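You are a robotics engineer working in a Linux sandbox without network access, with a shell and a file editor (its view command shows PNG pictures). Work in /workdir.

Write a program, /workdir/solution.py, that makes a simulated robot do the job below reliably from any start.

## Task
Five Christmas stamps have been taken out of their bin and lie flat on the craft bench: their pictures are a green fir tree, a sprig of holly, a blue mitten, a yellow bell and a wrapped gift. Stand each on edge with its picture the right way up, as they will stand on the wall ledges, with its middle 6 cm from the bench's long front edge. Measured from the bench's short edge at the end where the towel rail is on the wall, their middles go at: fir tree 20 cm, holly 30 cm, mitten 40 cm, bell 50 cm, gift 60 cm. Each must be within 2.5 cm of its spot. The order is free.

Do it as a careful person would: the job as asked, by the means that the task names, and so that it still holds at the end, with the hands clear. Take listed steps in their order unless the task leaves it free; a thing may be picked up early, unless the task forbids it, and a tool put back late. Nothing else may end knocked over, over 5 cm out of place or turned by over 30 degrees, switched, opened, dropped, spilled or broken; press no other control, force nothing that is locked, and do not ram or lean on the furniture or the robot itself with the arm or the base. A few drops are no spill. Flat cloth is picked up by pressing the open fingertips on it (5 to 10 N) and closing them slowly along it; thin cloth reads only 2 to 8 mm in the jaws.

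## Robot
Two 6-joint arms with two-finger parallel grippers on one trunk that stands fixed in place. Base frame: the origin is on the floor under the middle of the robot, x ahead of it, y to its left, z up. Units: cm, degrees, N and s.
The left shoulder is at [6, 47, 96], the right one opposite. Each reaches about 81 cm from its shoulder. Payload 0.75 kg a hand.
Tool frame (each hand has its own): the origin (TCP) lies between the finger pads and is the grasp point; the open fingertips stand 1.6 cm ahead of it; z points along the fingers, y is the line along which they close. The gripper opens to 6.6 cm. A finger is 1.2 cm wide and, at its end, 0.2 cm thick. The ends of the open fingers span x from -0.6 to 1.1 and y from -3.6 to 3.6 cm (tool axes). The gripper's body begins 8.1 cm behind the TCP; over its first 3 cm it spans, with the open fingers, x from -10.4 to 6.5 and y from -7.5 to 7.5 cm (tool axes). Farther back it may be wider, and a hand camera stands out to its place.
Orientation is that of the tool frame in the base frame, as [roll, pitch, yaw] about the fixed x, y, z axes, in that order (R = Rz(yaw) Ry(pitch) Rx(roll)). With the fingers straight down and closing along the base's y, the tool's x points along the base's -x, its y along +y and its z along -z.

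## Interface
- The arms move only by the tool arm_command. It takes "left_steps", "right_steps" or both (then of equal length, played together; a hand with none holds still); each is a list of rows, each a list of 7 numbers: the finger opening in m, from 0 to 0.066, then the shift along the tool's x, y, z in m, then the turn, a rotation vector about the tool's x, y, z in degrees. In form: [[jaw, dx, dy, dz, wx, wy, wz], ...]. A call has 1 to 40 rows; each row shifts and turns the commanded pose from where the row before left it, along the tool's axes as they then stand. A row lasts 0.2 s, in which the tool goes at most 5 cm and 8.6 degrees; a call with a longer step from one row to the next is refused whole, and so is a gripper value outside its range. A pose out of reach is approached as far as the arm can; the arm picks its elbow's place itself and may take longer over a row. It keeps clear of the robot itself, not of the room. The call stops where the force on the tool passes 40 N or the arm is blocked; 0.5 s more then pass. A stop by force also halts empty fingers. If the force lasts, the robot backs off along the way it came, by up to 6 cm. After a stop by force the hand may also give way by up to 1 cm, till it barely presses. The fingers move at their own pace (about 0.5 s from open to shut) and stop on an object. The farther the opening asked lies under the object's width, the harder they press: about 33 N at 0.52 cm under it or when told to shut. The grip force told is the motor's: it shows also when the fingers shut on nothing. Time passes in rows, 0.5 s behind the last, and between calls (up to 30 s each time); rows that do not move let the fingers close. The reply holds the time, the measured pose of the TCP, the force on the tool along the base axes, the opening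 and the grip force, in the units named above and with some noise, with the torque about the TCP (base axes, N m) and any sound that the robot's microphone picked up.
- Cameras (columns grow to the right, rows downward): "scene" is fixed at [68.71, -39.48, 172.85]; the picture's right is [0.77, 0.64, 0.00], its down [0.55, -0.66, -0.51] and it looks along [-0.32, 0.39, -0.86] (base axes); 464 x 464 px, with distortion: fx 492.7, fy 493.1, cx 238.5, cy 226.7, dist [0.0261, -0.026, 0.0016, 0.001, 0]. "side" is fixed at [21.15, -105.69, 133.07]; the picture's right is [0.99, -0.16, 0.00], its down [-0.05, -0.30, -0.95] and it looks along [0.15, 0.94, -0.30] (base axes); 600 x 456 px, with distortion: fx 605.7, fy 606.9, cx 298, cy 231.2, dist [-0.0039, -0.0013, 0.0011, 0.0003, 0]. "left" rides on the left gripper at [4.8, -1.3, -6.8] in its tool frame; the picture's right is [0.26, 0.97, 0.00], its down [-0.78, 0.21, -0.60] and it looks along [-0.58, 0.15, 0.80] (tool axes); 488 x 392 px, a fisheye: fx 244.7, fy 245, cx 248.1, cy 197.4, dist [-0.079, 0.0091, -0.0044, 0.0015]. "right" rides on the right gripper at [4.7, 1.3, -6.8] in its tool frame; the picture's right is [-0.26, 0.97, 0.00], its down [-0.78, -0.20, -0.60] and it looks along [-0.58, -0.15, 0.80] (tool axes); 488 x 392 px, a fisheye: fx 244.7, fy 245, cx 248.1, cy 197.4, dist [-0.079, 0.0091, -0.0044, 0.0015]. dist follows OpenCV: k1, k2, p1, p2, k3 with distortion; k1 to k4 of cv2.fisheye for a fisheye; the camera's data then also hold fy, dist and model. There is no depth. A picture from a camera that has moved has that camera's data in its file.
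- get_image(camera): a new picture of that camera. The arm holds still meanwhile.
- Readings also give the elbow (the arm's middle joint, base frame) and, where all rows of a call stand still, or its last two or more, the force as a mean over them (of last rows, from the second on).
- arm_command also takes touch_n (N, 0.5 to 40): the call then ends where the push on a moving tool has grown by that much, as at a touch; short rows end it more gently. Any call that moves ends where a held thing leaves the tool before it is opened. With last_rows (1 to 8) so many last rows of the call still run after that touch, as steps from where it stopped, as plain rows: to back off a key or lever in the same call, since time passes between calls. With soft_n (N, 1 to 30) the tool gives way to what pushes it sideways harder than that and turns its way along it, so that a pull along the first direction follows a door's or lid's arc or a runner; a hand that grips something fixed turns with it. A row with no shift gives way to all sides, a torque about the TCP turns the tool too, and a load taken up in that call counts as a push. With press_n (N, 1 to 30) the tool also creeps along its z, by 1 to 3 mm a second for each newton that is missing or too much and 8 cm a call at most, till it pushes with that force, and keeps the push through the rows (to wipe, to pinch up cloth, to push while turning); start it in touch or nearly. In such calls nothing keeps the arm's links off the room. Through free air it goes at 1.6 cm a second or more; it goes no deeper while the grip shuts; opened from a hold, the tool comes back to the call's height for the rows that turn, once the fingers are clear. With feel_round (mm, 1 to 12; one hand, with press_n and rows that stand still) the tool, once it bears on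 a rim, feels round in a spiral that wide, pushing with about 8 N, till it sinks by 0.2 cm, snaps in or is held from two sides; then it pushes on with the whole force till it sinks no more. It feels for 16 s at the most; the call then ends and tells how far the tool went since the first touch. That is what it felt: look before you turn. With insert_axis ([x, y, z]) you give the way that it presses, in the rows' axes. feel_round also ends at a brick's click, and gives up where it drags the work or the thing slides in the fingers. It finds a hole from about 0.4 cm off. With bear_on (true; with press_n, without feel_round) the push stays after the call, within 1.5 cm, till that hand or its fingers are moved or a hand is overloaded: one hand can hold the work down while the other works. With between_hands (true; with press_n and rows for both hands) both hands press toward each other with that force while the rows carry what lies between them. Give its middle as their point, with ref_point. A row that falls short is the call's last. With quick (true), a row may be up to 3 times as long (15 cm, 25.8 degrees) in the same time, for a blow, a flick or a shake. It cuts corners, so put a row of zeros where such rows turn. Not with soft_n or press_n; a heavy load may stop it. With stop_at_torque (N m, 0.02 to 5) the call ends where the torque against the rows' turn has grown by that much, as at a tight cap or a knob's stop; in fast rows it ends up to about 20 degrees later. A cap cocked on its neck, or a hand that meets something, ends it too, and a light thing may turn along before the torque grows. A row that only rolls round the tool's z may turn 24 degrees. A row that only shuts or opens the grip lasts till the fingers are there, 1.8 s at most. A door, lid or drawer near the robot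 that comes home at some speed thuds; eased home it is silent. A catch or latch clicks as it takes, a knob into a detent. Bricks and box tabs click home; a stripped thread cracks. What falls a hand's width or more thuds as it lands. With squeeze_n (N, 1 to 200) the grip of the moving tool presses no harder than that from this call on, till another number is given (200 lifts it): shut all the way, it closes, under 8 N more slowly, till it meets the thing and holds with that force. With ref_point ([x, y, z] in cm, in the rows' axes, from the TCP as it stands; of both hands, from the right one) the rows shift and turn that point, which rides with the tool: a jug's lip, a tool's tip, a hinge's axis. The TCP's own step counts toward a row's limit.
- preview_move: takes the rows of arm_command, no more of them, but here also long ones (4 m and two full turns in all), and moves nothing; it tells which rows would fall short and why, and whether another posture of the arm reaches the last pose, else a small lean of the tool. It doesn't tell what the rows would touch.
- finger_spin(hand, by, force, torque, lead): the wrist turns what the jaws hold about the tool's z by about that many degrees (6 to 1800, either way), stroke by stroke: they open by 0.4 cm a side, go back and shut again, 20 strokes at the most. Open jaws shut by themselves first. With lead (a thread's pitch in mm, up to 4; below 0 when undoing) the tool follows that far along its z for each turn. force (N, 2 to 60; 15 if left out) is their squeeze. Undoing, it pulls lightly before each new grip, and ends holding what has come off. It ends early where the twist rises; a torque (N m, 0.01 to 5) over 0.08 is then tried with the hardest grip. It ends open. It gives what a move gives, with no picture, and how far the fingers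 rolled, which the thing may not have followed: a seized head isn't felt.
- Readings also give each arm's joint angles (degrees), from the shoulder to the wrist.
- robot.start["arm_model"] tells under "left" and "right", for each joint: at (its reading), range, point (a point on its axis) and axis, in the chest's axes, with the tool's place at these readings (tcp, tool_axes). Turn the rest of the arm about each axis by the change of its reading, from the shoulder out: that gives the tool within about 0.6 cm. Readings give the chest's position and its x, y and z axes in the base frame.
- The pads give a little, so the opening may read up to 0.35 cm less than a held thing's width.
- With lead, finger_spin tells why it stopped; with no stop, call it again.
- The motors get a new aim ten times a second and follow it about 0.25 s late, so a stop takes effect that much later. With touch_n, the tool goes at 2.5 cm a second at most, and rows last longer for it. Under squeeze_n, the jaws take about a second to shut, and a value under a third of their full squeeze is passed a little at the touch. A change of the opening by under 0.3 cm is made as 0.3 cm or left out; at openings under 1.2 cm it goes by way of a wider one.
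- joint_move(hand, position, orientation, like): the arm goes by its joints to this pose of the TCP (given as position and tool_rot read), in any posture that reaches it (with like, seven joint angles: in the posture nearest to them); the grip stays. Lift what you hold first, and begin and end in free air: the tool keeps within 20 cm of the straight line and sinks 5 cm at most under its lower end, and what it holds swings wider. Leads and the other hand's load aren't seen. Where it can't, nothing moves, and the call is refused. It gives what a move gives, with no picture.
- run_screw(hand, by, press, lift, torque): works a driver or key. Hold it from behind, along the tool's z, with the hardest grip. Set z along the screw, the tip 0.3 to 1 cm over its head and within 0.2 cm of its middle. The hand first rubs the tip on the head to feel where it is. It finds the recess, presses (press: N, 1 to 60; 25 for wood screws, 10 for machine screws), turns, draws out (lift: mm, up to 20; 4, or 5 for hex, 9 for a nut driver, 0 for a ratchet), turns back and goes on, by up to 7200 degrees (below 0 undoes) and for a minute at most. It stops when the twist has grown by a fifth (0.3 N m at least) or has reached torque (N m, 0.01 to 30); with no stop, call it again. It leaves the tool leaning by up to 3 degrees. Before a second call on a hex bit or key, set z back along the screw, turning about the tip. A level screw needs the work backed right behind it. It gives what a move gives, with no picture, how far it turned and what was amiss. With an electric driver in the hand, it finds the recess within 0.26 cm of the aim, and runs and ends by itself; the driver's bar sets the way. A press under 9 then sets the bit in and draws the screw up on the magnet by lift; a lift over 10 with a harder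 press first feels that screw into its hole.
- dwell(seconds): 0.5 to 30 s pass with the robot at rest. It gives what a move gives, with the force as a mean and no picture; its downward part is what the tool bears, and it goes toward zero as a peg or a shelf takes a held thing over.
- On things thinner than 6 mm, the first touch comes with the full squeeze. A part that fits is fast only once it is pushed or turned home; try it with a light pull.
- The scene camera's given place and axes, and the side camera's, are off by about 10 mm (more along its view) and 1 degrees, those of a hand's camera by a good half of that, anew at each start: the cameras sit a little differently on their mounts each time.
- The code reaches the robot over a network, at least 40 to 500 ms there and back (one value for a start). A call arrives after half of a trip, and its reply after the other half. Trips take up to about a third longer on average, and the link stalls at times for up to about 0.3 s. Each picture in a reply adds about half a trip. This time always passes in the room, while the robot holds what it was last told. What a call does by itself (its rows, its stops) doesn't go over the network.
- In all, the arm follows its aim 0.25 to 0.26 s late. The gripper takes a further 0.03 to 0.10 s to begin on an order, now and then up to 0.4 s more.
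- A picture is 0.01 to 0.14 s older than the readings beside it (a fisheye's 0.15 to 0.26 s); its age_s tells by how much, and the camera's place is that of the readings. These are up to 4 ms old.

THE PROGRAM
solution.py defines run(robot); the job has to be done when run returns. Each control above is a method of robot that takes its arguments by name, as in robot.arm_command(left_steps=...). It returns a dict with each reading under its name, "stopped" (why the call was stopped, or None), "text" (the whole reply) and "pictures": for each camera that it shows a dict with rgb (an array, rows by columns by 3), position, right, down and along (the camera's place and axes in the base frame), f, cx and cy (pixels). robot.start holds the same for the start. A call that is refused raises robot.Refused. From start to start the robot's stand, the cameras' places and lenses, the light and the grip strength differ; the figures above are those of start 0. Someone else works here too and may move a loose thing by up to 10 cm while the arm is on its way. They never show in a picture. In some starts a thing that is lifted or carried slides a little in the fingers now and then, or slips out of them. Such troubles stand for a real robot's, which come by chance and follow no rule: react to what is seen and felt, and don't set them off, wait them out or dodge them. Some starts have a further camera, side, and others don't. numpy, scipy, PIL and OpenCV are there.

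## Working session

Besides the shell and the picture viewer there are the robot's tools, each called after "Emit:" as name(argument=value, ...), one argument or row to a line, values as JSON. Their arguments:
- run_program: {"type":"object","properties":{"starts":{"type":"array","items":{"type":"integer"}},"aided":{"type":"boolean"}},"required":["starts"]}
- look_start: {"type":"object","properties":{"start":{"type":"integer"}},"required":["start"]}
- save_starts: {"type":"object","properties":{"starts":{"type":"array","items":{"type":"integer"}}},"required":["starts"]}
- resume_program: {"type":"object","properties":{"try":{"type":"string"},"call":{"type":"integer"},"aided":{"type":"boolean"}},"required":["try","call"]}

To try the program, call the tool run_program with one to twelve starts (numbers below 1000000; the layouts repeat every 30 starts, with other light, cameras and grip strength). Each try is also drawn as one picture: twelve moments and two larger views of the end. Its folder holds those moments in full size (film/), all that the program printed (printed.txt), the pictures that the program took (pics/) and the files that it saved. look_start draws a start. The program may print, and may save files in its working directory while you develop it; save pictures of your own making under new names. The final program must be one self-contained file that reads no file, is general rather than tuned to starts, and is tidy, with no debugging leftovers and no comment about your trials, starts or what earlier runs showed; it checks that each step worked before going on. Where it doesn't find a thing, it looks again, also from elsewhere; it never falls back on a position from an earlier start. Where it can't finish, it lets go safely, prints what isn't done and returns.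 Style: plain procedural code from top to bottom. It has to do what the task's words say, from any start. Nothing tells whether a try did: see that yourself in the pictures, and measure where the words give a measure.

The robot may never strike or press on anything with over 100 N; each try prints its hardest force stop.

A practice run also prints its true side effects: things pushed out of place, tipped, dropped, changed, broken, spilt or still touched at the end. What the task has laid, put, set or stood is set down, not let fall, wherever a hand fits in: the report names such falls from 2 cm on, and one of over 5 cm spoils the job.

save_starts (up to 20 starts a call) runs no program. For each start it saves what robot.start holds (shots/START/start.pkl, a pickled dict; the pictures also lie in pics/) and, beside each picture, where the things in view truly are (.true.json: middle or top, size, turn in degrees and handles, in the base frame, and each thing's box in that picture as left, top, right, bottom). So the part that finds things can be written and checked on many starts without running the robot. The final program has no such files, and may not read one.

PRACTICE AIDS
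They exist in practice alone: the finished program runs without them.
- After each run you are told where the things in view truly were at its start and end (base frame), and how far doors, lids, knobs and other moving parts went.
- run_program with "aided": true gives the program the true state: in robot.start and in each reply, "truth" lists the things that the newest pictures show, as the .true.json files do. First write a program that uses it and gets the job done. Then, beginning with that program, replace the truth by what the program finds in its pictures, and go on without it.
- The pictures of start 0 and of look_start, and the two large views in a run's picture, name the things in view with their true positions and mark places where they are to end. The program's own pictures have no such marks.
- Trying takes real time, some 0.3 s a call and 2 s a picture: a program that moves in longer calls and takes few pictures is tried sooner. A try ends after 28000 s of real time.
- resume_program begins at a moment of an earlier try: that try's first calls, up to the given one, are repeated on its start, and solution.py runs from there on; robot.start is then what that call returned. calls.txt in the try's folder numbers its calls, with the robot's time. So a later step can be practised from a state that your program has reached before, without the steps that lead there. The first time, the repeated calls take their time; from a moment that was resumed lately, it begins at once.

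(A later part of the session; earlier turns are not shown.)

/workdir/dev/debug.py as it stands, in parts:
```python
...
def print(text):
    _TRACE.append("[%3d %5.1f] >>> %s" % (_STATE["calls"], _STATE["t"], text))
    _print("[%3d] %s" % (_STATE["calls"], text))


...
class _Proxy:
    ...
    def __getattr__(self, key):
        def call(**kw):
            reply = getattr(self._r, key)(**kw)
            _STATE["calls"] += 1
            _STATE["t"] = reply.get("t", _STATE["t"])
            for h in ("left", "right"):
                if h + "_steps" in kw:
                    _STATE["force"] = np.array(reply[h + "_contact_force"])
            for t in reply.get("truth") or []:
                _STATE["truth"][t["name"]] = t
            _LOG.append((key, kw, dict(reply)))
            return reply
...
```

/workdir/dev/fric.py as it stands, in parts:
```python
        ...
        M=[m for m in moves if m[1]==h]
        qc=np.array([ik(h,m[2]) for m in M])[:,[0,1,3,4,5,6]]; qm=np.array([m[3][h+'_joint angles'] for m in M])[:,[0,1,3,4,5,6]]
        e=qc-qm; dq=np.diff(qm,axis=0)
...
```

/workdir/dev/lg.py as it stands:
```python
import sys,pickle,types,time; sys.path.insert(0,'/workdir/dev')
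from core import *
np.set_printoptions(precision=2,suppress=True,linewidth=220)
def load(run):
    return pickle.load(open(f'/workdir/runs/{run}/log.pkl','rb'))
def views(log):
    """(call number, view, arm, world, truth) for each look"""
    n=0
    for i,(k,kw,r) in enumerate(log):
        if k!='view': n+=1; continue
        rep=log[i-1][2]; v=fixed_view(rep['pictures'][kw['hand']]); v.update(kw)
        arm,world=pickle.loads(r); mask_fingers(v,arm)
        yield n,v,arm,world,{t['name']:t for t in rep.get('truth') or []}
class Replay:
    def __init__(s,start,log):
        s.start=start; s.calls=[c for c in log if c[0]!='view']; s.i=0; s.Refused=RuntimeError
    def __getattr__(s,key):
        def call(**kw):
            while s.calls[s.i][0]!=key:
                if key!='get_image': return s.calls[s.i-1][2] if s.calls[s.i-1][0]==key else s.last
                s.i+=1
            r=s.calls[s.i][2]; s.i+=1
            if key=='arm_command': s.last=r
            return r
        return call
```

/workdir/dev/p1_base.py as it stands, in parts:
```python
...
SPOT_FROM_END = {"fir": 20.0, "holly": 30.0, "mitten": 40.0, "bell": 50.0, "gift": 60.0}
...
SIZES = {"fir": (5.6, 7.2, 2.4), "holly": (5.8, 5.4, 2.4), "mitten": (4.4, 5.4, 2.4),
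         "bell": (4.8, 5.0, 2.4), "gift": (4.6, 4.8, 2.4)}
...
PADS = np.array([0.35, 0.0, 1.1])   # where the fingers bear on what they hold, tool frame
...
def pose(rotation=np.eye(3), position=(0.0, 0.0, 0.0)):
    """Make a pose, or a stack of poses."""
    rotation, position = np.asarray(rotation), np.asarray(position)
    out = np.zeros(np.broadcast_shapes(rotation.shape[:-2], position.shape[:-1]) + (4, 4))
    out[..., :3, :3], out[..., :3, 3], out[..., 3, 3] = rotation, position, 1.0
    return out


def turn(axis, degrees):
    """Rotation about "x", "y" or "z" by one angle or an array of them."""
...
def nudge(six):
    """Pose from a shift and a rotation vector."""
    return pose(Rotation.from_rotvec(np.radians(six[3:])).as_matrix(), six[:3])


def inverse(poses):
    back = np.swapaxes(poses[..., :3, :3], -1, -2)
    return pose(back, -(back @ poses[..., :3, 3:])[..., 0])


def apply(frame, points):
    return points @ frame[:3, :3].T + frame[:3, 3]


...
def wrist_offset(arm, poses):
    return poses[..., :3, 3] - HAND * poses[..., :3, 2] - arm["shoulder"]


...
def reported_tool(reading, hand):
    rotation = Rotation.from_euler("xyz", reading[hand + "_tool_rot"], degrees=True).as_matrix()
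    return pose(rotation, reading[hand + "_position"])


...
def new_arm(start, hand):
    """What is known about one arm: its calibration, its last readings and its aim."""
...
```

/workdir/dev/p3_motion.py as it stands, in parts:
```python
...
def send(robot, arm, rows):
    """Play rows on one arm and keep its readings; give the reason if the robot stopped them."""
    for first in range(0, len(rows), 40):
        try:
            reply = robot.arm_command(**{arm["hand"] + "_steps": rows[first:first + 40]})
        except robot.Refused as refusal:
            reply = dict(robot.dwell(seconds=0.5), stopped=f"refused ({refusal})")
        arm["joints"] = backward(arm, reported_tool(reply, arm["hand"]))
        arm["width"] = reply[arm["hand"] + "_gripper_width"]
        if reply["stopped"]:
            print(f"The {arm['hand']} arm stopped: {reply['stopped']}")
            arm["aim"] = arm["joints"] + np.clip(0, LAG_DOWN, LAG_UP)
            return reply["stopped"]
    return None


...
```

Emit:
run_program(
  starts=[15,17,18,19,20,21,22,23],
  aided=true,
)

```text
start 15: the program ran to its end; ended at 403 s after 165 calls; force stops 0; side effects: none; picture: runs/012_start15/film.png
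truly, at the start (base frame, cm): fir stamp middle [46.5, 10.4, 87.2], turned -84.0 degrees; holly stamp middle [45.4, 21.4, 87.2], turned -84.0 degrees; mitten stamp middle [48.8, -11.4, 87.2], turned -84.0 degrees; bell stamp middle [47.5, -0.5, 87.2], turned -84.0 degrees; gift stamp middle [49.6, -22.4, 87.2], turned -84.0 degrees; stamp brush middle [59.9, -13.3, 87.7], turned -76.0 degrees; small card middle [60.1, 8.3, 86.1], turned 4.0 degrees; crumpled paper middle [53.2, 37.1, 87.8], turned -84.0 degrees; leaf stamp middle [61.5, -29.2, 87.2], turned -74.0 degrees; embossing plate middle [65.3, 28.5, 90.3], turned to -1.0 degrees (shut -1.0, open 98.0); press bed middle [66.1, 28.5, 89.5], slid to 0.0 (shut 0.0, open 20.0); top paper cabinet drawer middle [59.3, 22.3, 75.6], slid to 0.0 (shut 0.0, open 60.5); button stamp middle [74.1, -15.4, 87.6], turned 14.0 degrees
truly, at the end (base frame, cm): fir stamp middle [31.8, 21.7, 89.6], turned -83.0 degrees; craft bench top [71.6, -59.4, 86.0], turned -84.0 degrees; holly stamp middle [32.8, 11.8, 88.7], turned -84.0 degrees; mitten stamp middle [33.6, 2.0, 88.7], turned -85.0 degrees; bell stamp middle [34.5, -7.7, 88.5], turned -83.0 degrees; gift stamp middle [35.6, -17.7, 88.4], turned -84.0 degrees; stamp brush middle [59.9, -13.3, 87.7], turned -76.0 degrees; crumpled paper middle [53.2, 37.1, 87.8], turned -84.0 degrees; leaf stamp middle [61.5, -29.2, 87.2], turned -74.0 degrees; small card middle [60.1, 8.3, 86.1], turned 4.0 degrees
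truly, parts that move: embossing plate turns from -1 (shut) to 98 (open) degrees: -1 at the start, -1 to -1 on the way, -1 at the end; press bed slides from 0 (shut) to 200 (open) mm: 0 at the start, 0 to 0 on the way, 0 at the end; top paper cabinet drawer slides from 0 (shut) to 605 (open) mm: 0 at the start, 0 to 0 on the way, 0 at the end; second paper cabinet drawer slides from 0 (shut) to 605 (open) mm: 0 at the start, 0 to 0 on the way, 0 at the end; press crank turns from 0 (shut) to 1440 (open) degrees: 0 at the start, 0 to 0 on the way, 0 at the end; third paper cabinet drawer slides from 0 (shut) to 605 (open) mm: 0 at the start, 0 to 0 on the way, 0 at the end; press roller turns from 0 (shut) to 360 (open) degrees: 0 at the start, 0 to 0 on the way, 0 at the end
[165] All five stamps stand on their spots.

start 17: the program ran to its end; ended at 471 s after 178 calls; force stops 0; side effects: none; picture: runs/012_start17/film.png
truly, at the start (base frame, cm): fir stamp middle [46.2, 3.0, 87.2], turned -94.0 degrees; craft bench top [58.7, -70.2, 86.0], turned -94.0 degrees; holly stamp middle [47.2, 13.9, 87.2], turned -94.0 degrees; mitten stamp middle [44.7, -19.0, 87.2], turned -94.0 degrees; bell stamp middle [45.3, -8.0, 87.2], turned -94.0 degrees; gift stamp middle [43.6, -29.9, 87.2], turned -94.0 degrees; stamp brush middle [55.2, -22.8, 87.7], turned -86.0 degrees; small card middle [59.3, -1.5, 86.1], turned -6.0 degrees; leaf stamp middle [54.0, -38.7, 87.2], turned -84.0 degrees; crumpled paper middle [57.6, 28.1, 87.8], turned -94.0 degrees; embossing plate middle [67.9, 17.4, 90.3], turned to -1.0 degrees (shut -1.0, open 98.0); press bed middle [68.8, 17.3, 89.5], slid to 0.0 (shut 0.0, open 20.0); button stamp middle [68.9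, -27.3, 87.6], turned 4.0 degrees; greeting stamp middle [54.0, -52.8, 87.2], turned -98.0 degrees; daisy stamp middle [64.9, -40.5, 87.2], turned -89.0 degrees; thanks stamp middle [71.1, -18.9, 87.6], turned -1.0 degrees
truly, at the end (base frame, cm): fir stamp middle [33.5, 16.6, 89.6], turned -94.0 degrees; craft bench top [58.7, -70.2, 86.0], turned -94.0 degrees; holly stamp middle [33.0, 6.6, 88.7], turned -94.0 degrees; mitten stamp middle [32.0, -3.2, 88.7], turned -93.0 degrees; bell stamp middle [31.5, -13.0, 88.5], turned -94.0 degrees; gift stamp middle [30.5, -22.9, 88.4], turned -93.0 degrees; stamp brush middle [55.2, -22.8, 87.7], turned -86.0 degrees; crumpled paper middle [57.6, 28.1, 87.8], turned -94.0 degrees; leaf stamp middle [54.0, -38.7, 87.2], turned -84.0 degrees; small card middle [59.3, -1.5, 86.1], turned -6.0 degrees
truly, parts that move: embossing plate turns from -1 (shut) to 98 (open) degrees: -1 at the start, -1 to -1 on the way, -1 at the end; press bed slides from 0 (shut) to 200 (open) mm: 0 at the start, 0 to 0 on the way, 0 at the end; top paper cabinet drawer slides from 0 (shut) to 605 (open) mm: 0 at the start, 0 to 0 on the way, 0 at the end; press crank turns from 0 (shut) to 1440 (open) degrees: 0 at the start, 0 to 0 on the way, 0 at the end; second paper cabinet drawer slides from 0 (shut) to 605 (open) mm: 0 at the start, 0 to 0 on the way, 0 at the end; press roller turns from 0 (shut) to 360 (open) degrees: 0 at the start, 0 to 0 on the way, 0 at the end
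[ 59] The left arm stopped: stopped in row 12 (left hand): the held thing left the tool; the commanded pose is now the measured one
[ 59] The fir stamp slipped out of the fingers.
[178] All five stamps stand on their spots.

start 18: the program ran to its end; ended at 437 s after 176 calls; force stops 0; side effects: none; picture: runs/012_start18/film.png
truly, at the start (base frame, cm): fir stamp middle [50.3, 9.5, 87.2], turned -97.0 degrees; craft bench top [59.4, -64.1, 86.0], turned -97.0 degrees; holly stamp middle [51.7, 20.4, 87.2], turned -97.0 degrees; mitten stamp middle [47.7, -12.3, 87.2], turned -97.0 degrees; bell stamp middle [48.8, -1.4, 87.2], turned -97.0 degrees; gift stamp middle [46.1, -23.2, 87.2], turned -97.0 degrees; stamp brush middle [58.1, -16.6, 87.7], turned -89.0 degrees; leaf stamp middle [56.1, -32.5, 87.2], turned -87.0 degrees; small card middle [63.1, 4.4, 86.1], turned -9.0 degrees; crumpled paper middle [62.8, 34.1, 87.8], turned -97.0 degrees; button stamp middle [71.5, -21.8, 87.6], turned 1.0 degrees; embossing plate middle [72.6, 22.9, 90.3], turned to -1.0 degrees (shut -1.0, open 98.0); top paper cabinet drawer middle [65.4, 18.3, 75.6], slid to 0.0 (shut 0.0, open 60.5); daisy stamp middle [66.9, -34.8, 87.2], turned -92.0 degrees; greeting stamp middle [55.5, -46.5, 87.2], turned -101.0 degrees; press bed middle [73.4, 22.8, 89.5], slid to 0.0 (shut 0.0, open 20.0)
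truly, at the end (base frame, cm): fir stamp middle [38.3, 23.5, 89.6], turned -96.0 degrees; craft bench top [59.4, -64.1, 86.0], turned -97.0 degrees; holly stamp middle [37.3, 13.8, 88.7], turned -97.0 degrees; mitten stamp middle [35.7, 4.2, 88.7], turned -96.0 degrees; bell stamp middle [34.6, -5.7, 88.5], turned -96.0 degrees; gift stamp middle [33.2, -15.6, 88.4], turned -96.0 degrees; stamp brush middle [58.1, -16.6, 87.7], turned -89.0 degrees; crumpled paper middle [62.8, 34.1, 87.8], turned -97.0 degrees; leaf stamp middle [56.1, -32.5, 87.2], turned -87.0 degrees; small card middle [63.1, 4.4, 86.1], turned -9.0 degrees
truly, parts that move: embossing plate turns from -1 (shut) to 98 (open) degrees: -1 at the start, -1 to -1 on the way, -1 at the end; top paper cabinet drawer slides from 0 (shut) to 605 (open) mm: 0 at the start, 0 to 0 on the way, 0 at the end; press bed slides from 0 (shut) to 200 (open) mm: 0 at the start, 0 to 0 on the way, 0 at the end; second paper cabinet drawer slides from 0 (shut) to 605 (open) mm: 0 at the start, 0 to 0 on the way, 0 at the end; press crank turns from 0 (shut) to 1440 (open) degrees: 0 at the start, 0 to 0 on the way, 0 at the end; press roller turns from 0 (shut) to 360 (open) degrees: 0 at the start, 0 to 0 on the way, 0 at the end; sprung roller bearing slides from 0 (shut) to 3 (open) mm: -0 at the start, -0 to -0 on the way, -0 at the end
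[176] All five stamps stand on their spots.

start 19: the program ran to its end; ended at 420 s after 161 calls; force stops 0; side effects: none; picture: runs/012_start19/film.png
truly, at the start (base frame, cm): fir stamp middle [42.4, 6.7, 87.2], turned -86.0 degrees; holly stamp middle [41.8, 17.7, 87.2], turned -86.0 degrees; mitten stamp middle [44.0, -15.2, 87.2], turned -86.0 degrees; bell stamp middle [43.1, -4.2, 87.2], turned -86.0 degrees; gift stamp middle [44.4, -26.2, 87.2], turned -86.0 degrees; stamp brush middle [55.0, -17.5, 87.7], turned -78.0 degrees; small card middle [56.0, 4.1, 86.1], turned 2.0 degrees; leaf stamp middle [56.0, -33.4, 87.2], turned -76.0 degrees; crumpled paper middle [50.1, 33.2, 87.8], turned -86.0 degrees; embossing plate middle [61.9, 24.1, 90.3], turned to -1.0 degrees (shut -1.0, open 98.0); press bed middle [62.7, 24.1, 89.5], slid to 0.0 (shut 0.0, open 20.0); button stamp middle [69.2, -20.0, 87.6], turned 12.0 degrees; thanks stamp middle [70.1, -11.5, 87.6], turned 7.0 degrees; daisy stamp middle [67.1, -33.7, 87.2], turned -81.0 degrees
truly, at the end (base frame, cm): fir stamp middle [28.0, 18.4, 89.6], turned -86.0 degrees; craft bench top [65.1, -63.9, 86.0], turned -86.0 degrees; holly stamp middle [28.9, 8.5, 88.7], turned -86.0 degrees; mitten stamp middle [29.5, -1.2, 88.7], turned -86.0 degrees; bell stamp middle [30.2, -11.2, 88.5], turned -86.0 degrees; gift stamp middle [30.7, -20.9, 88.4], turned -85.0 degrees; stamp brush middle [55.0, -17.5, 87.7], turned -78.0 degrees; crumpled paper middle [50.1, 33.2, 87.8], turned -86.0 degrees; leaf stamp middle [56.0, -33.4, 87.2], turned -76.0 degrees; small card middle [56.0, 4.1, 86.1], turned 2.0 degrees
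truly, parts that move: embossing plate turns from -1 (shut) to 98 (open) degrees: -1 at the start, -1 to -1 on the way, -1 at the end; press bed slides from 0 (shut) to 200 (open) mm: 0 at the start, 0 to 0 on the way, 0 at the end; top paper cabinet drawer slides from 0 (shut) to 605 (open) mm: 0 at the start, 0 to 0 on the way, 0 at the end; press crank turns from 0 (shut) to 1440 (open) degrees: 0 at the start, 0 to 0 on the way, 0 at the end; second paper cabinet drawer slides from 0 (shut) to 605 (open) mm: 0 at the start, 0 to 0 on the way, 0 at the end; press roller turns from 0 (shut) to 360 (open) degrees: 0 at the start, 0 to 0 on the way, 0 at the end; third paper cabinet drawer slides from 0 (shut) to 605 (open) mm: 0 at the start, 0 to 0 on the way, 0 at the end
[161] All five stamps stand on their spots.

start 20: the program ran to its end; ended at 423 s after 155 calls; force stops 0; side effects: none; picture: runs/012_start20/film.png
truly, at the start (base frame, cm): fir stamp middle [44.4, -2.5, 87.2], turned -95.0 degrees; craft bench top [55.9, -75.8, 86.0], turned -95.0 degrees; holly stamp middle [45.4, 8.4, 87.2], turned -95.0 degrees; mitten stamp middle [42.5, -24.5, 87.2], turned -95.0 degrees; bell stamp middle [43.3, -13.5, 87.2], turned -95.0 degrees; gift stamp middle [41.3, -35.4, 87.2], turned -95.0 degrees; stamp brush middle [53.0, -28.4, 87.7], turned -87.0 degrees; leaf stamp middle [51.6, -44.3, 87.2], turned -85.0 degrees; button stamp middle [66.7, -33.1, 87.6], turned 3.0 degrees; daisy stamp middle [62.5, -46.3, 87.2], turned -90.0 degrees; thanks stamp middle [68.9, -24.8, 87.6], turned -2.0 degrees; small card middle [57.4, -7.2, 86.1], turned -7.0 degrees; greeting stamp middle [51.4, -58.4, 87.2], turned -99.0 degrees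; bin lid middle [76.0, -29.9, 93.2], turned -5.0 degrees; crumpled paper middle [56.1, 22.4, 87.8], turned -95.0 degrees; stamp bin middle [76.0, -29.9, 89.7], turned -5.0 degrees
truly, at the end (base frame, cm): fir stamp middle [31.9, 11.3, 89.6], turned -95.0 degrees; holly stamp middle [31.1, 1.3, 88.7], turned -95.0 degrees; mitten stamp middle [30.2, -8.1, 88.7], turned -93.0 degrees; bell stamp middle [29.3, -17.8, 88.5], turned -96.0 degrees; gift stamp middle [28.5, -28.0, 88.4], turned -94.0 degrees; stamp brush middle [53.0, -28.4, 87.7], turned -87.0 degrees; crumpled paper middle [56.1, 22.4, 87.8], turned -95.0 degrees; leaf stamp middle [51.6, -44.3, 87.2], turned -85.0 degrees; small card middle [57.4, -7.2, 86.1], turned -7.0 degrees
truly, parts that move: embossing plate turns from -1 (shut) to 98 (open) degrees: -1 at the start, -1 to -1 on the way, -1 at the end; press bed slides from 0 (shut) to 200 (open) mm: 0 at the start, 0 to 0 on the way, 0 at the end; top paper cabinet drawer slides from 0 (shut) to 605 (open) mm: 0 at the start, 0 to 0 on the way, 0 at the end; second paper cabinet drawer slides from 0 (shut) to 605 (open) mm: 0 at the start, 0 to 0 on the way, 0 at the end; press crank turns from 0 (shut) to 1440 (open) degrees: 0 at the start, 0 to 0 on the way, 0 at the end; press roller turns from 0 (shut) to 360 (open) degrees: 0 at the start, 0 to 0 on the way, 0 at the end; third paper cabinet drawer slides from 0 (shut) to 605 (open) mm: 0 at the start, 0 to 0 on the way, 0 at the end
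[155] All five stamps stand on their spots.

start 21: the program ran to its end; ended at 481 s after 162 calls; force stops 0; side effects: none; picture: runs/012_start21/film.png
truly, at the start (base frame, cm): fir stamp middle [44.0, 9.5, 87.2], turned -84.0 degrees; craft bench top [69.9, -60.0, 86.0], turned -84.0 degrees; holly stamp middle [42.8, 20.4, 87.2], turned -84.0 degrees; mitten stamp middle [46.6, -12.4, 87.2], turned -84.0 degrees; bell stamp middle [45.1, -1.4, 87.2], turned -84.0 degrees; gift stamp middle [47.5, -23.3, 87.2], turned -84.0 degrees; stamp brush middle [57.6, -14.1, 87.7], turned -76.0 degrees; leaf stamp middle [59.4, -30.0, 87.2], turned -74.0 degrees; small card middle [57.7, 7.5, 86.1], turned 4.0 degrees; crumpled paper middle [50.5, 36.3, 87.8], turned -84.0 degrees; embossing plate middle [62.6, 27.7, 90.3], turned to -1.0 degrees (shut -1.0, open 98.0); button stamp middle [71.9, -16.0, 87.6], turned 14.0 degrees; press bed middle [63.4, 27.8, 89.5], slid to 0.0 (shut 0.0, open 20.0); daisy stamp middle [70.5, -29.8, 87.2], turned -79.0 degrees; greeting stamp middle [62.0, -43.8, 87.2], turned -88.0 degrees; top paper cabinet drawer middle [56.7, 21.5, 75.6], slid to 0.0 (shut 0.0, open 60.5)
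truly, at the end (base frame, cm): fir stamp middle [28.9, 21.6, 89.6], turned -82.0 degrees; craft bench top [69.9, -60.0, 86.0], turned -84.0 degrees; holly stamp middle [30.0, 11.6, 88.7], turned -84.0 degrees; mitten stamp middle [31.0, 2.0, 88.7], turned -84.0 degrees; bell stamp middle [32.3, -7.8, 88.5], turned -83.0 degrees; gift stamp middle [33.0, -17.5, 88.4], turned -82.0 degrees; stamp brush middle [57.6, -14.1, 87.7], turned -76.0 degrees; crumpled paper middle [50.5, 36.3, 87.8], turned -84.0 degrees; leaf stamp middle [59.4, -30.0, 87.2], turned -74.0 degrees; small card middle [57.7, 7.5, 86.1], turned 4.0 degrees
truly, parts that move: embossing plate turns from -1 (shut) to 98 (open) degrees: -1 at the start, -1 to -1 on the way, -1 at the end; press bed slides from 0 (shut) to 200 (open) mm: 0 at the start, 0 to 0 on the way, 0 at the end; top paper cabinet drawer slides from 0 (shut) to 605 (open) mm: 0 at the start, 0 to 0 on the way, 0 at the end; press crank turns from 0 (shut) to 1440 (open) degrees: 0 at the start, 0 to 0 on the way, 0 at the end; second paper cabinet drawer slides from 0 (shut) to 605 (open) mm: 0 at the start, 0 to 0 on the way, 0 at the end; press roller turns from 0 (shut) to 360 (open) degrees: 0 at the start, 0 to 0 on the way, 0 at the end
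[162] All five stamps stand on their spots.

start 22: the program ran to its end; ended at 400 s after 134 calls; force stops 0; side effects: none; picture: runs/012_start22/film.png
truly, at the start (base frame, cm): fir stamp middle [42.5, -0.4, 87.2], turned -93.0 degrees; craft bench top [56.8, -73.2, 86.0], turned -93.0 degrees; holly stamp middle [43.1, 10.6, 87.2], turned -93.0 degrees; mitten stamp middle [41.5, -22.4, 87.2], turned -93.0 degrees; bell stamp middle [41.8, -11.4, 87.2], turned -93.0 degrees; gift stamp middle [40.6, -33.3, 87.2], turned -93.0 degrees; small card middle [55.7, -4.6, 86.1], turned -5.0 degrees; crumpled paper middle [53.2, 25.0, 87.8], turned -93.0 degrees; embossing plate middle [63.8, 14.6, 90.3], turned to -1.0 degrees (shut -1.0, open 98.0); stamp brush middle [52.1, -25.9, 87.7], turned -85.0 degrees; press bed middle [64.6, 14.5, 89.5], slid to 0.0 (shut 0.0, open 20.0); top paper cabinet drawer middle [57.0, 9.4, 75.6], slid to 0.0 (shut 0.0, open 60.5); leaf stamp middle [51.3, -41.9, 87.2], turned -83.0 degrees; small card middle [69.0, -7.2, 86.1], turned -90.0 degrees; press crank middle [74.6, 4.1, 96.6], turned to 0.0 degrees (shut 0.0, open 1440.0); press roller middle [75.1, 14.0, 91.7], turned to 0.0 degrees (shut 0.0, open 360.0)
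truly, at the end (base frame, cm): fir stamp middle [29.6, 13.1, 89.6], turned -93.0 degrees; holly stamp middle [29.0, 3.1, 88.7], turned -93.0 degrees; mitten stamp middle [28.6, -6.5, 88.7], turned -91.0 degrees; bell stamp middle [28.1, -16.4, 88.5], turned -91.0 degrees; gift stamp middle [27.7, -26.3, 88.4], turned -92.0 degrees; stamp brush middle [52.1, -25.9, 87.7], turned -85.0 degrees; crumpled paper middle [53.2, 25.0, 87.8], turned -93.0 degrees; leaf stamp middle [51.3, -41.9, 87.2], turned -83.0 degrees; small card middle [55.7, -4.6, 86.1], turned -5.0 degrees
truly, parts that move: embossing plate turns from -1 (shut) to 98 (open) degrees: -1 at the start, -1 to -1 on the way, -1 at the end; press bed slides from 0 (shut) to 200 (open) mm: 0 at the start, 0 to 0 on the way, 0 at the end; top paper cabinet drawer slides from 0 (shut) to 605 (open) mm: 0 at the start, 0 to 0 on the way, 0 at the end; press crank turns from 0 (shut) to 1440 (open) degrees: 0 at the start, 0 to 0 on the way, 0 at the end; press roller turns from 0 (shut) to 360 (open) degrees: 0 at the start, 0 to 0 on the way, 0 at the end; second paper cabinet drawer slides from 0 (shut) to 605 (open) mm: 0 at the start, 0 to 0 on the way, 0 at the end; third paper cabinet drawer slides from 0 (shut) to 605 (open) mm: 0 at the start, 0 to 0 on the way, 0 at the end
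[134] All five stamps stand on their spots.

start 23: the program ran to its end; ended at 424 s after 175 calls; force stops 3, the hardest at 40 N; side effects: none; picture: runs/012_start23/film.png
truly, at the start (base frame, cm): fir stamp middle [41.7, 4.0, 87.2], turned -87.0 degrees; holly stamp middle [41.3, 15.0, 87.2], turned -87.0 degrees; mitten stamp middle [42.8, -18.0, 87.2], turned -87.0 degrees; bell stamp middle [42.1, -7.0, 87.2], turned -87.0 degrees; gift stamp middle [43.1, -29.0, 87.2], turned -87.0 degrees; small card middle [55.3, 1.1, 86.1], turned 1.0 degrees; stamp brush middle [53.8, -20.5, 87.7], turned -79.0 degrees; crumpled paper middle [50.0, 30.2, 87.8], turned -87.0 degrees; embossing plate middle [61.5, 20.9, 90.3], turned to -1.0 degrees (shut -1.0, open 98.0); leaf stamp middle [54.5, -36.5, 87.2], turned -77.0 degrees; press bed middle [62.3, 20.9, 89.5], slid to 0.0 (shut 0.0, open 20.0); press crank middle [73.3, 11.5, 96.6], turned to 0.0 degrees (shut 0.0, open 1440.0); small card middle [68.8, -0.3, 86.1], turned -84.0 degrees; greeting stamp middle [56.2, -50.4, 87.2], turned -91.0 degrees; daisy stamp middle [65.6, -37.0, 87.2], turned -82.0 degrees; button stamp middle [67.9, -23.3, 87.6], turned 11.0 degrees
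truly, at the end (base frame, cm): fir stamp middle [27.6, 15.9, 89.6], turned -87.0 degrees; holly stamp middle [28.0, 6.2, 88.7], turned -87.0 degrees; mitten stamp middle [28.3, -3.7, 88.7], turned -86.0 degrees; bell stamp middle [28.9, -13.7, 88.5], turned -86.0 degrees; gift stamp middle [29.4, -23.7, 88.4], turned -88.0 degrees; stamp brush middle [53.8, -20.5, 87.7], turned -79.0 degrees; crumpled paper middle [50.0, 30.2, 87.8], turned -87.0 degrees; leaf stamp middle [54.5, -36.5, 87.2], turned -77.0 degrees; small card middle [55.3, 1.1, 86.1], turned 1.0 degrees
truly, parts that move: embossing plate turns from -1 (shut) to 98 (open) degrees: -1 at the start, -1 to -1 on the way, -1 at the end; press bed slides from 0 (shut) to 200 (open) mm: 0 at the start, 0 to 0 on the way, 0 at the end; press crank turns from 0 (shut) to 1440 (open) degrees: 0 at the start, 0 to 0 on the way, 0 at the end; top paper cabinet drawer slides from 0 (shut) to 605 (open) mm: 0 at the start, 0 to 0 on the way, 0 at the end; second paper cabinet drawer slides from 0 (shut) to 605 (open) mm: 0 at the start, 0 to 0 on the way, 0 at the end; press roller turns from 0 (shut) to 360 (open) degrees: 0 at the start, 0 to 0 on the way, 0 at the end
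[120] The right arm stopped: stopped in row 4 (right hand): the held thing left the tool; the commanded pose is now the measured one
[120] The mitten stamp slipped out of the fingers.
[123] The right arm stopped: stopped in row 8 (right hand): the force on the tool passed its limit at 40 N (the readings are from after the stop); the commanded pose is now the measured one
[124] The right arm stopped: stopped in row 12 (right hand): the force on the tool passed its limit at 40 N (the readings are from after the stop); the commanded pose is now the measured one
[125] The right arm stopped: stopped in row 12 (right hand): the force on the tool passed its limit at 40 N (the readings are from after the stop); the commanded pose is now the measured one
[135] The right arm stopped: stopped in row 7 (right hand): the held thing left the tool; the commanded pose is now the measured one
[135] The mitten stamp slipped out of the fingers.
[175] All five stamps stand on their spots.
```

```bash
cd /workdir; awk 'NR>50' runs/012_start23/trace.txt | cut -c1-230 | head -60; sed -n 115,130p runs/012_start23/calls.txt | cut -c1-200; cat dev/judge.py
```

```text
[104 257.6] slide off [0.08 0.05 0.41] F [-1.9 -7.3 10.4] (0.0s)
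[107 262.4] carry holly rests off [ 0.02  0.    0.38 -0.   -0.33  0.  ] (2.0s)
[107 262.4] plan mitten right from [ 19.59 -54.99   1.2 ] up[-0.  0.  1.] lean 25.0 yaw -1.0 to [  6.  -40.    2.7] up[0. 1. 0.] lean -65.0 yaw -0.0 close[-1.  0.  0.] (0.0s)
[112 284.0] slide off [ 0.02  0.11 -0.06] F [6.6 4.1 6.5] (0.0s)
[114 285.8] slide off [-0.01 -0.03 -0.42] F [22.  15.6  0.6] (0.0s)
[116 288.2] slide off [-0.08  0.08  0.15] F [4.5 3.8 6.4] (0.0s)
[117 289.6] pick True width 4.29 (1.1s)
[118 291.2] slide off [-0.1  -0.05 -0.67] F [-3.5 -1.4 -9.8] (0.0s)
[119 291.2] held_pose [-0.14 -0.02  0.25  0.85 -1.76  0.3 ] w 4.29 (0.2s)
[120 293.7] >>> The right arm stopped: stopped in row 4 (right hand): the held thing left the tool; the commanded pose is now the measured one
[120 293.7] held_pose gone (0.0s)
[120 293.7] >>> The mitten stamp slipped out of the fingers.
[123 300.6] >>> The right arm stopped: stopped in row 8 (right hand): the force on the tool passed its limit at 40 N (the readings are from after the stop); the commanded pose is now the measured one
[124 303.5] >>> The right arm stopped: stopped in row 12 (right hand): the force on the tool passed its limit at 40 N (the readings are from after the stop); the commanded pose is now the measured one
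[125 306.4] >>> The right arm stopped: stopped in row 12 (right hand): the force on the tool passed its limit at 40 N (the readings are from after the stop); the commanded pose is now the measured one
[126 306.4] look_for mitten [ 42.86 -17.09  87.46] up[0. 0. 1.] (2.8s)
[126 306.4] carry mitten rests off [ 14.3   -1.5  -13.4  -90.     1.03   1.03] (3.1s)
[126 306.4] plan mitten right from [ 19.4 -54.3   1.2] up[0. 0. 1.] lean 25.0 yaw 1.0 to [  6.  -40.    2.7] up[0. 1. 0.] lean -65.0 yaw -0.0 close[-1.  0.  0.] (0.0s)
[129 314.4] slide off [ 0.05 -0.14  0.21] F [8.7 6.1 5.9] (0.0s)
[131 317.0] slide off [-0.02 -0.11  0.06] F [5.6 4.2 6.2] (0.0s)
[132 318.4] pick True width 4.29 (0.7s)
[133 320.0] slide off [-0.13 -0.06 -0.79] F [-2.3 -2.2 -7.7] (0.0s)
[134 320.0] held_pose [-0.1  -0.02  0.19  0.9  -2.02  0.45] w 4.29 (0.2s)
[135 322.5] >>> The right arm stopped: stopped in row 7 (right hand): the held thing left the tool; the commanded pose is now the measured one
[135 322.5] held_pose gone (0.0s)
[135 322.5] >>> The mitten stamp slipped out of the fingers.
[139 334.2] look_for mitten [ 42.26 -17.42  87.46] up[-0. -0.  1.] (3.5s)
[139 334.2] carry mitten rests off [ 14.6   -1.5  -12.79 -89.89  -5.28  -5.28] (3.7s)
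[139 334.2] plan mitten right from [ 18.79 -54.6    1.2 ] up[-0. -0.  1.] lean 25.0 yaw -7.0 to [  6.  -40.    2.7] up[0. 1. 0.] lean -65.0 yaw -0.0 close[-1.  0.  0.] (0.0s)
[142 344.9] slide off [0.2  0.09 0.44] F [4.7 4.6 6.7] (0.0s)
[144 347.5] slide off [ 0.04 -0.07 -0.19] F [-1.6 -1.5  3.2] (0.0s)
[145 348.9] pick True width 4.29 (0.6s)
[146 350.5] slide off [-0.17 -0.01 -0.63] F [-3.1 -2.2 -9.2] (0.0s)
[147 350.5] held_pose [ 0.06 -0.02  0.    0.55 -2.16  0.09] w 4.29 (0.3s)
[149 359.0] held_pose [ 0.66 -0.02  0.79  1.07  1.71  0.09] w 4.29 (0.2s)
[151 361.8] held_pose [ 0.66 -0.02  0.79  1.15  1.7   0.11] w 4.29 (0.2s)
[152 364.0] slide off [-0.09  0.07  0.33] F [-0.7 -5.7  9.4] (0.0s)
[155 368.9] carry mitten rests off [-0.17  0.    0.62 -0.    1.86 -0.  ] (3.4s)
[155 368.9] plan gift right from [ 19.33 -65.95   1.2 ] up[-0.  0.  1.] lean 25.0 yaw 2.0 to [  6.  -60.    2.4] up[0. 1. 0.] lean -65.0 yaw -0.0 close[-1.  0.  0.] (0.0s)
[159 383.9] slide off [0.15 0.06 0.1 ] F [4.  3.3 6.4] (0.0s)
[161 386.0] slide off [ 0.1   0.1  -0.05] F [-4.8 -1.6  4.2] (0.0s)
[162 387.4] pick True width 4.50 (0.4s)
[163 389.1] slide off [-0.1  -0.13 -0.61] F [ -2.1  -0.2 -10.3] (0.0s)
[164 389.1] held_pose [ 0.1  -0.02  0.13 -0.23 -2.7  -0.43] w 4.50 (0.3s)
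[167 400.8] held_pose [ 0.1  -0.02  0.13  0.13 -3.04 -0.29] w 4.50 (0.3s)
[168 403.6] slide off [0.01 0.05 0.41] F [-0.4  3.2  7.1] (0.0s)
[171 408.3] carry gift rests off [-0.11  0.    0.44 -0.   -0.79 -0.  ] (2.6s)
[175 423.9] inspect_row fir 0.26/0 holly 0.15/1 bell 0.17/1 gift 0.20/1 mitten 0.24/2 (5.5s)
[175 423.9] >>> All five stamps stand on their spots.
115 285.9 s get_image
116 288.2 s arm_command
117 289.6 s arm_command
118 291.2 s arm_command
119 291.3 s get_image
120 293.7 s arm_command
121 295.3 s arm_command
122 298.5 s arm_command
123 300.6 s arm_command
124 303.5 s arm_command
125 306.4 s arm_command
126 306.5 s get_image
127 312.0 s arm_command
128 312.1 s get_image
129 314.4 s arm_command
130 314.5 s get_imagecat: dev/judge.py: No such file or directory
```

View /workdir/runs/012_start23/film.png

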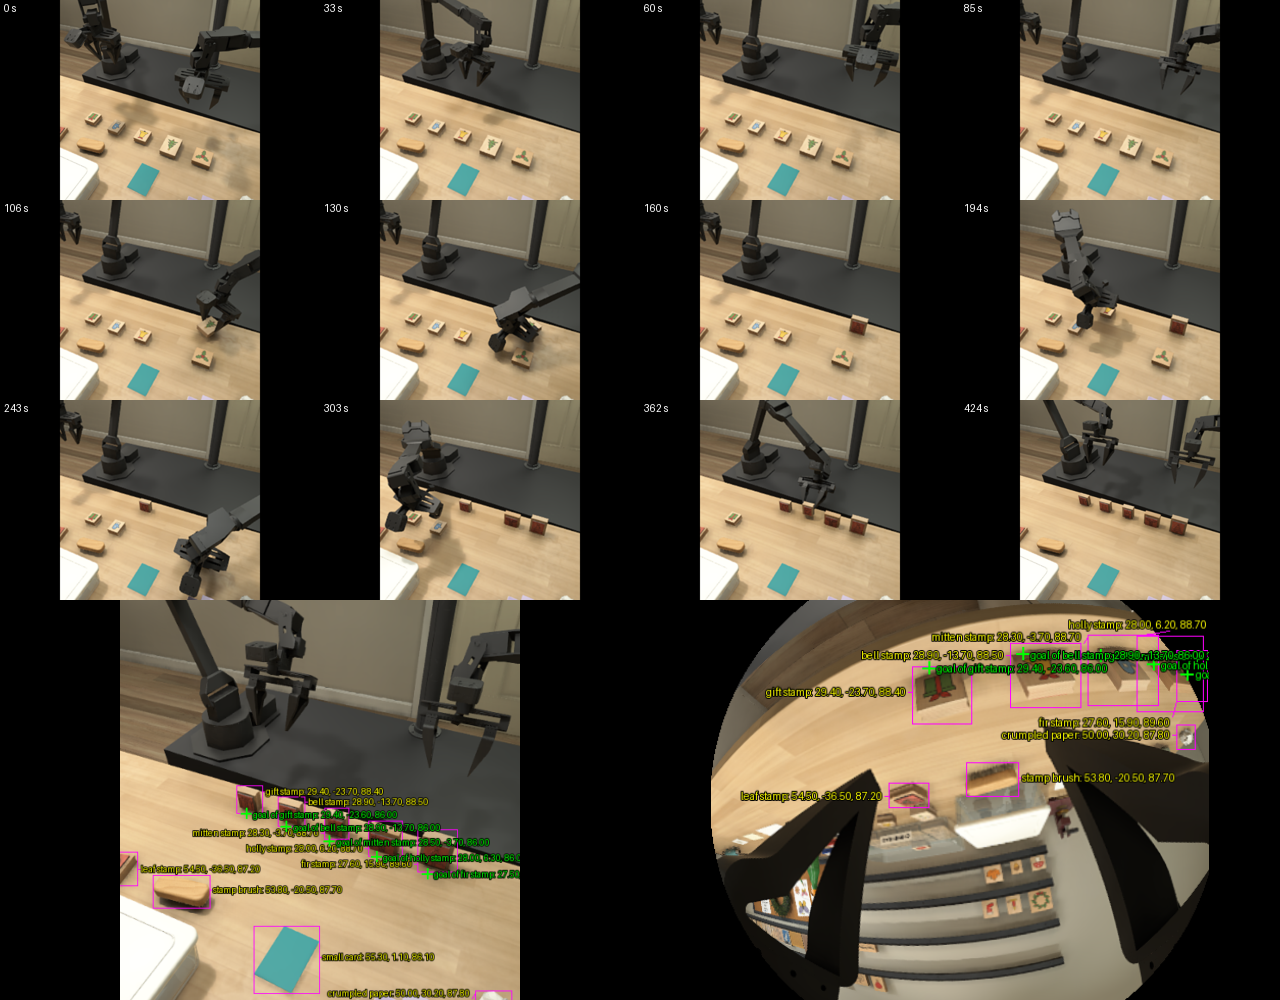

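```bash
cd /workdir/dev; cat > t_calls.py <<'E'
from lg import *
run,a,b=sys.argv[1],int(sys.argv[2]),int(sys.argv[3]); h=sys.argv[4]
start,log=load(run); arm=new_arm(start,h)
for n,(k,kw,r) in enumerate([c for c in log if c[0]!='view'],1):
    if a<=n<=b and k!='get_image':
        T=reported_tool(r,h)
        print(n,k,len(kw.get(h+'_steps',[])),'pos',T[:3,3],'rot',np.array(r[h+'_tool_rot']),'F',np.array(r[h+'_contact_force']),'q',np.array(r[h+'_joint angles']),'reach %.1f'%np.linalg.norm(wrist_offset(arm,T)),'w',r[h+'_gripper_width'],(r['stopped'] or '')[:60])
E
python t_calls.py 012_start23 110 137 right
```

```text
110 arm_command 30 pos [ 43.81 -17.76  93.46] rot [-177.8  -23.5 -175. ] F [-19.1 -13.6  -2.9] q [ 33.9  43.8   0.   49.5   9.7 108.3  29.7] reach 57.2 w 6.6 
112 arm_command 7 pos [ 43.88 -17.8   90.65] rot [-177.6  -23.7 -174.4] F [6.6 4.1 6.5] q [ 34.   45.1   0.   52.5   9.1 104.4  28.4] reach 56.7 w 6.6 
114 arm_command 3 pos [ 43.77 -17.99  90.3 ] rot [-177.1  -23.9 -174.6] F [22.  15.6  0.6] q [ 34.   45.1   0.   53.3   8.9 104.   28.3] reach 56.5 w 6.6 
116 arm_command 6 pos [ 43.76 -17.9   88.27] rot [-177.6  -23.5 -174.3] F [4.5 3.8 6.4] q [ 33.9  45.7   0.   56.2   8.9 100.1  27.5] reach 56.0 w 6.6 
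117 arm_command 3 pos [ 43.77 -17.93  88.23] rot [-177.8  -23.6 -174.1] F [-20.3 -13.9   1.9] q [ 33.9  45.7   0.   56.2   9.  100.1  27.3] reach 56.0 w 4.29 
118 arm_command 5 pos [ 43.68 -17.97  89.06] rot [-177.4  -24.3 -174.4] F [-3.5 -1.4 -9.8] q [ 33.9  45.7   0.   54.7   9.1 102.2  27.8] reach 56.3 w 4.29 
120 arm_command 39 pos [ 43.7  -17.85  90.66] rot [-176.5  -23.6 -175. ] F [11.5  6.9  3.6] q [ 34.3  45.    0.   52.9   8.5 104.5  29. ] reach 56.6 w 0.0 stopped in row 4 (right hand): the held thing left the tool;
121 arm_command 3 pos [ 43.71 -17.85  90.66] rot [-176.5  -23.6 -175. ] F [11.4  7.4  2.9] q [ 34.3  45.    0.   52.9   8.5 104.5  29. ] reach 56.6 w 6.6 
122 arm_command 13 pos [ 45.3  -17.53  97.59] rot [-177.1  -22.7 -175.9] F [-29.2 -18.   -9.1] q [ 33.5  49.5   0.   30.9   9.8 120.7  32.2] reach 59.7 w 6.6 
123 arm_command 29 pos [ 45.26 -17.36  97.31] rot [-176.5  -21.3 -176.9] F [-25.5 -16.7  -9.1] q [ 34.   48.    0.   33.9   8.7 118.1  32.9] reach 59.4 w 6.6 stopped in row 8 (right hand): the force on the tool passed 
124 arm_command 40 pos [ 45.38 -17.07  97.37] rot [-176.1  -19.1 -177.4] F [-11.8  -7.   -4.3] q [ 34.6  46.8   0.   35.4   7.4 116.   33.4] reach 59.2 w 6.6 stopped in row 12 (right hand): the force on the tool passed
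125 arm_command 40 pos [ 45.5  -17.02  97.53] rot [-175.8  -17.8 -177.9] F [-8.6 -4.9 -3.7] q [ 34.8  45.9   0.   36.5   6.5 114.7  33.8] reach 59.1 w 6.6 stopped in row 12 (right hand): the force on the tool passed
127 arm_command 10 pos [ 43.86 -17.06  93.72] rot [-177.6  -23.2 -173.2] F [27.6 20.   3.7] q [ 34.8  45.4   0.   46.1   9.1 110.2  29. ] reach 57.8 w 6.6 
129 arm_command 7 pos [ 43.73 -17.29  90.93] rot [-177.5  -23.1 -172.9] F [8.7 6.1 5.9] q [ 34.8  45.3   0.   51.6   8.5 104.8  27.7] reach 56.8 w 6.6 
131 arm_command 7 pos [ 43.6  -17.3   88.18] rot [-177.7  -23.6 -172.5] F [5.6 4.2 6.2] q [ 34.8  46.6   0.   54.6   8.7 101.   26.7] reach 56.3 w 6.6 
132 arm_command 3 pos [ 43.58 -17.28  88.16] rot [-177.8  -23.7 -172.4] F [3.2 1.  5.8] q [ 34.8  46.7   0.   54.6   8.8 101.   26.7] reach 56.3 w 4.29 
133 arm_command 5 pos [ 43.46 -17.33  88.87] rot [-177.4  -24.4 -172.5] F [-2.3 -2.2 -7.7] q [ 34.8  46.7   0.   53.3   8.8 103.   26.9] reach 56.5 w 4.29 
135 arm_command 39 pos [ 43.04 -17.14  90.88] rot [-174.5  -23.1 -174.4] F [-12.3  -7.5  -2.4] q [ 36.1  45.1   0.   52.2   6.9 105.4  29.9] reach 56.8 w 0.0 stopped in row 7 (right hand): the held thing left the tool;
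136 arm_command 3 pos [ 43.04 -17.14  90.88] rot [-174.6  -23.1 -174.3] F [-0.3  0.2  0.6] q [ 36.1  45.1   0.   52.2   7.  105.4  29.7] reach 56.7 w 6.6 
137 arm_command 14 pos [ 44.72 -16.8   97.7 ] rot [-175.7  -22.5 -175.2] F [-20.6 -14.2  -5.2] q [ 35.   50.3   0.   29.1   8.6 122.1  32.5] reach 59.9 w 6.6 
```

```bash
cd /workdir/dev; cat > t_height.py <<'E'
from lg import *
import os
for run in sorted(os.listdir('/workdir/runs')):
    if not run.startswith(tuple(sys.argv[1:])): continue
    start,log=load(run); last=dict(start); out=[]
    for n,(k,kw,r) in enumerate([c for c in log if c[0]!='view'],1):
        if k=='arm_command':
            h='left' if 'left_steps' in kw else 'right'; rows=np.array(kw[h+'_steps'])
            if rows[0,0]==0 and 2<last[h+'_gripper_width']<6.2 and len(rows)>8:
                T=reported_tool(last,h); zs=[]
                for row in rows:
                    T=T@nudge(np.r_[row[1:4]*100,row[4:]]); zs.append(apply(T,PADS)[2]-86)
                s=''
                if r['stopped']: s='(slip at %.1f)'%(apply(reported_tool(r,h),PADS)[2]-86)
                out.append('%.0f%s'%(max(zs),s))
            last=r
    print(run,' '.join(out))
E
python t_height.py 011 012
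cat > judge.py <<'E'
"""errors of the end places against the bench, from the tool's truth in the log (aided runs)"""
from lg import *
import os
for run in sorted(os.listdir('/workdir/runs')):
    if not run.startswith(tuple(sys.argv[1:])): continue
    start,log=load(run); tr={}; first={}
    for r in [start]+[c[2] for c in log if c[0]!='view']:
        for t in r.get('truth') or []: tr[t['name']]=t; first.setdefault(t['name'],t)
    if 'craft bench' not in tr: print(run,'no bench'); continue
    b=tr['craft bench']; d=np.array(first['holly stamp']['centre'][:2])-np.array(first['gift stamp']['centre'][:2])
    out=[]
    for yaw in [b['yaw']]:
        # refine the yaw with the stamps' first row (its bench-frame direction is the same in all starts)
        yaw=np.degrees(np.arctan2(d[1],d[0]))-90+0.35
        B=pose(turn('z',yaw),(*b['top'][:2],86))@pose(position=(-34,102,0))
        for n in SIZES:
            c=apply(inverse(B),np.array(tr[n+' stamp']['centre']))
            out.append('%s %+.1f %+.1f'%(n,c[0]-6,-c[1]-SPOT_FROM_END[n]))
    print(run,'yaw %.1f/%.0f'%(yaw,b['yaw']+90),' | '.join(out))
E
python judge.py 011 012
```

```text
011_start10 2 6 5 6 5 3 11 10 5
011_start11 3 3 5 5 6 5 8 11 5 5 4
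011_start12 5 7 3 6 5 3 13 10 5 7 6 5
011_start13 3 5 7 6 9 11 5 5
011_start14 5 7 3 6 3 12 6 5 5
011_start15 3 6
011_start16 5 3 5 3 11 5 3 7 3 5 3(slip at 3.5) 11
011_start7 4 5 4 6 5 3 10 10 5 5
011_start8 5 6 5 3 12 3 4 8 5 5
011_start9 5 3 7 3 6 4 13 3 10 6 6
012_start15 3 6 3 11 5 6 3 6 12 5
012_start17 3 6(slip at 5.8) 6 3 5 4 3 12 13 9 5
012_start18 5 5 5 3 6 4 2 9 3 11 5
012_start19 3 5 5 3 6 5 4 10 11 5 4 4
012_start20 5 7 4 13 3 5 4 8 5 4
012_start21 6 3 5 5 3 7 6 3 11 5 6 12
012_start22 6 7 12 12 5 9 4 4
012_start23 4 6 3 6 11 10(slip at 3.8) 10(slip at 4.0) 10 8 6 5 5
011_start10 yaw -1.9/-2 fir -3.5 -2.6 | holly -3.5 -2.5 | mitten -3.5 -3.0 | bell -3.5 -3.0 | gift -3.7 -3.0
011_start11 yaw 2.7/3 fir -3.7 -2.6 | holly -3.7 -2.8 | mitten -3.7 -3.1 | bell -3.5 -3.1 | gift -3.4 -3.1
011_start12 yaw 0.9/1 fir -3.6 -2.7 | holly -3.5 -2.7 | mitten -3.7 -3.4 | bell -3.5 -3.1 | gift -3.5 -3.2
011_start13 yaw -3.9/-4 fir -3.7 -2.5 | holly -3.7 -2.5 | mitten -3.7 -3.1 | bell -3.7 -3.0 | gift -3.6 -3.1
011_start14 yaw 0.2/0 fir -3.6 -2.4 | holly -3.5 -2.5 | mitten -3.7 -2.9 | bell -3.6 -2.7 | gift -3.6 -2.9
011_start15 yaw 5.8/6 fir +10.1 +10.0 | holly +10.1 -11.0 | mitten +10.2 +11.9 | bell -3.6 -3.4 | gift +9.9 +3.0
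011_start16 yaw 3.3/3 fir -3.5 -2.5 | holly -3.5 -2.6 | mitten -3.6 -3.0 | bell -3.4 -2.9 | gift -3.4 -3.0
011_start7 yaw 3.7/4 fir -3.2 -2.6 | holly -3.3 -2.9 | mitten -3.4 -3.0 | bell -3.4 -3.1 | gift -3.4 -3.1
011_start8 yaw -5.1/-5 fir -3.2 -2.5 | holly -3.2 -2.3 | mitten -3.4 -2.9 | bell -3.2 -2.8 | gift -3.4 -2.9
011_start9 yaw 4.8/5 fir -3.4 -2.6 | holly -3.3 -2.7 | mitten -3.5 -2.9 | bell -3.5 -3.0 | gift -3.4 -3.3
012_start15 yaw 5.8/6 fir -3.4 -2.7 | holly -3.4 -2.8 | mitten -3.6 -2.9 | bell -3.7 -3.2 | gift -3.6 -3.1
012_start17 yaw -4.3/-4 fir -3.7 -2.6 | holly -3.4 -2.6 | mitten -3.7 -2.8 | bell -3.5 -3.0 | gift -3.7 -3.0
012_start18 yaw -7.0/-7 fir -3.6 -2.4 | holly -3.4 -2.6 | mitten -3.8 -2.9 | bell -3.7 -3.0 | gift -3.9 -3.0
012_start19 yaw 3.7/4 fir -3.7 -2.5 | holly -3.4 -2.6 | mitten -3.4 -2.9 | bell -3.4 -2.9 | gift -3.5 -3.2
012_start20 yaw -5.0/-5 fir -3.5 -2.7 | holly -3.4 -2.6 | mitten -3.5 -3.2 | bell -3.6 -3.5 | gift -3.5 -3.2
012_start21 yaw 6.5/6 fir -3.5 -3.7 | holly -3.6 -3.7 | mitten -3.6 -4.0 | bell -3.5 -4.1 | gift -3.9 -4.4
012_start22 yaw -2.9/-3 fir -3.5 -2.8 | holly -3.6 -2.8 | mitten -3.5 -3.2 | bell -3.5 -3.3 | gift -3.4 -3.4
012_start23 yaw 2.7/3 fir -3.5 -2.6 | holly -3.5 -2.9 | mitten -3.7 -3.0 | bell -3.6 -2.9 | gift -3.5 -2.9
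```

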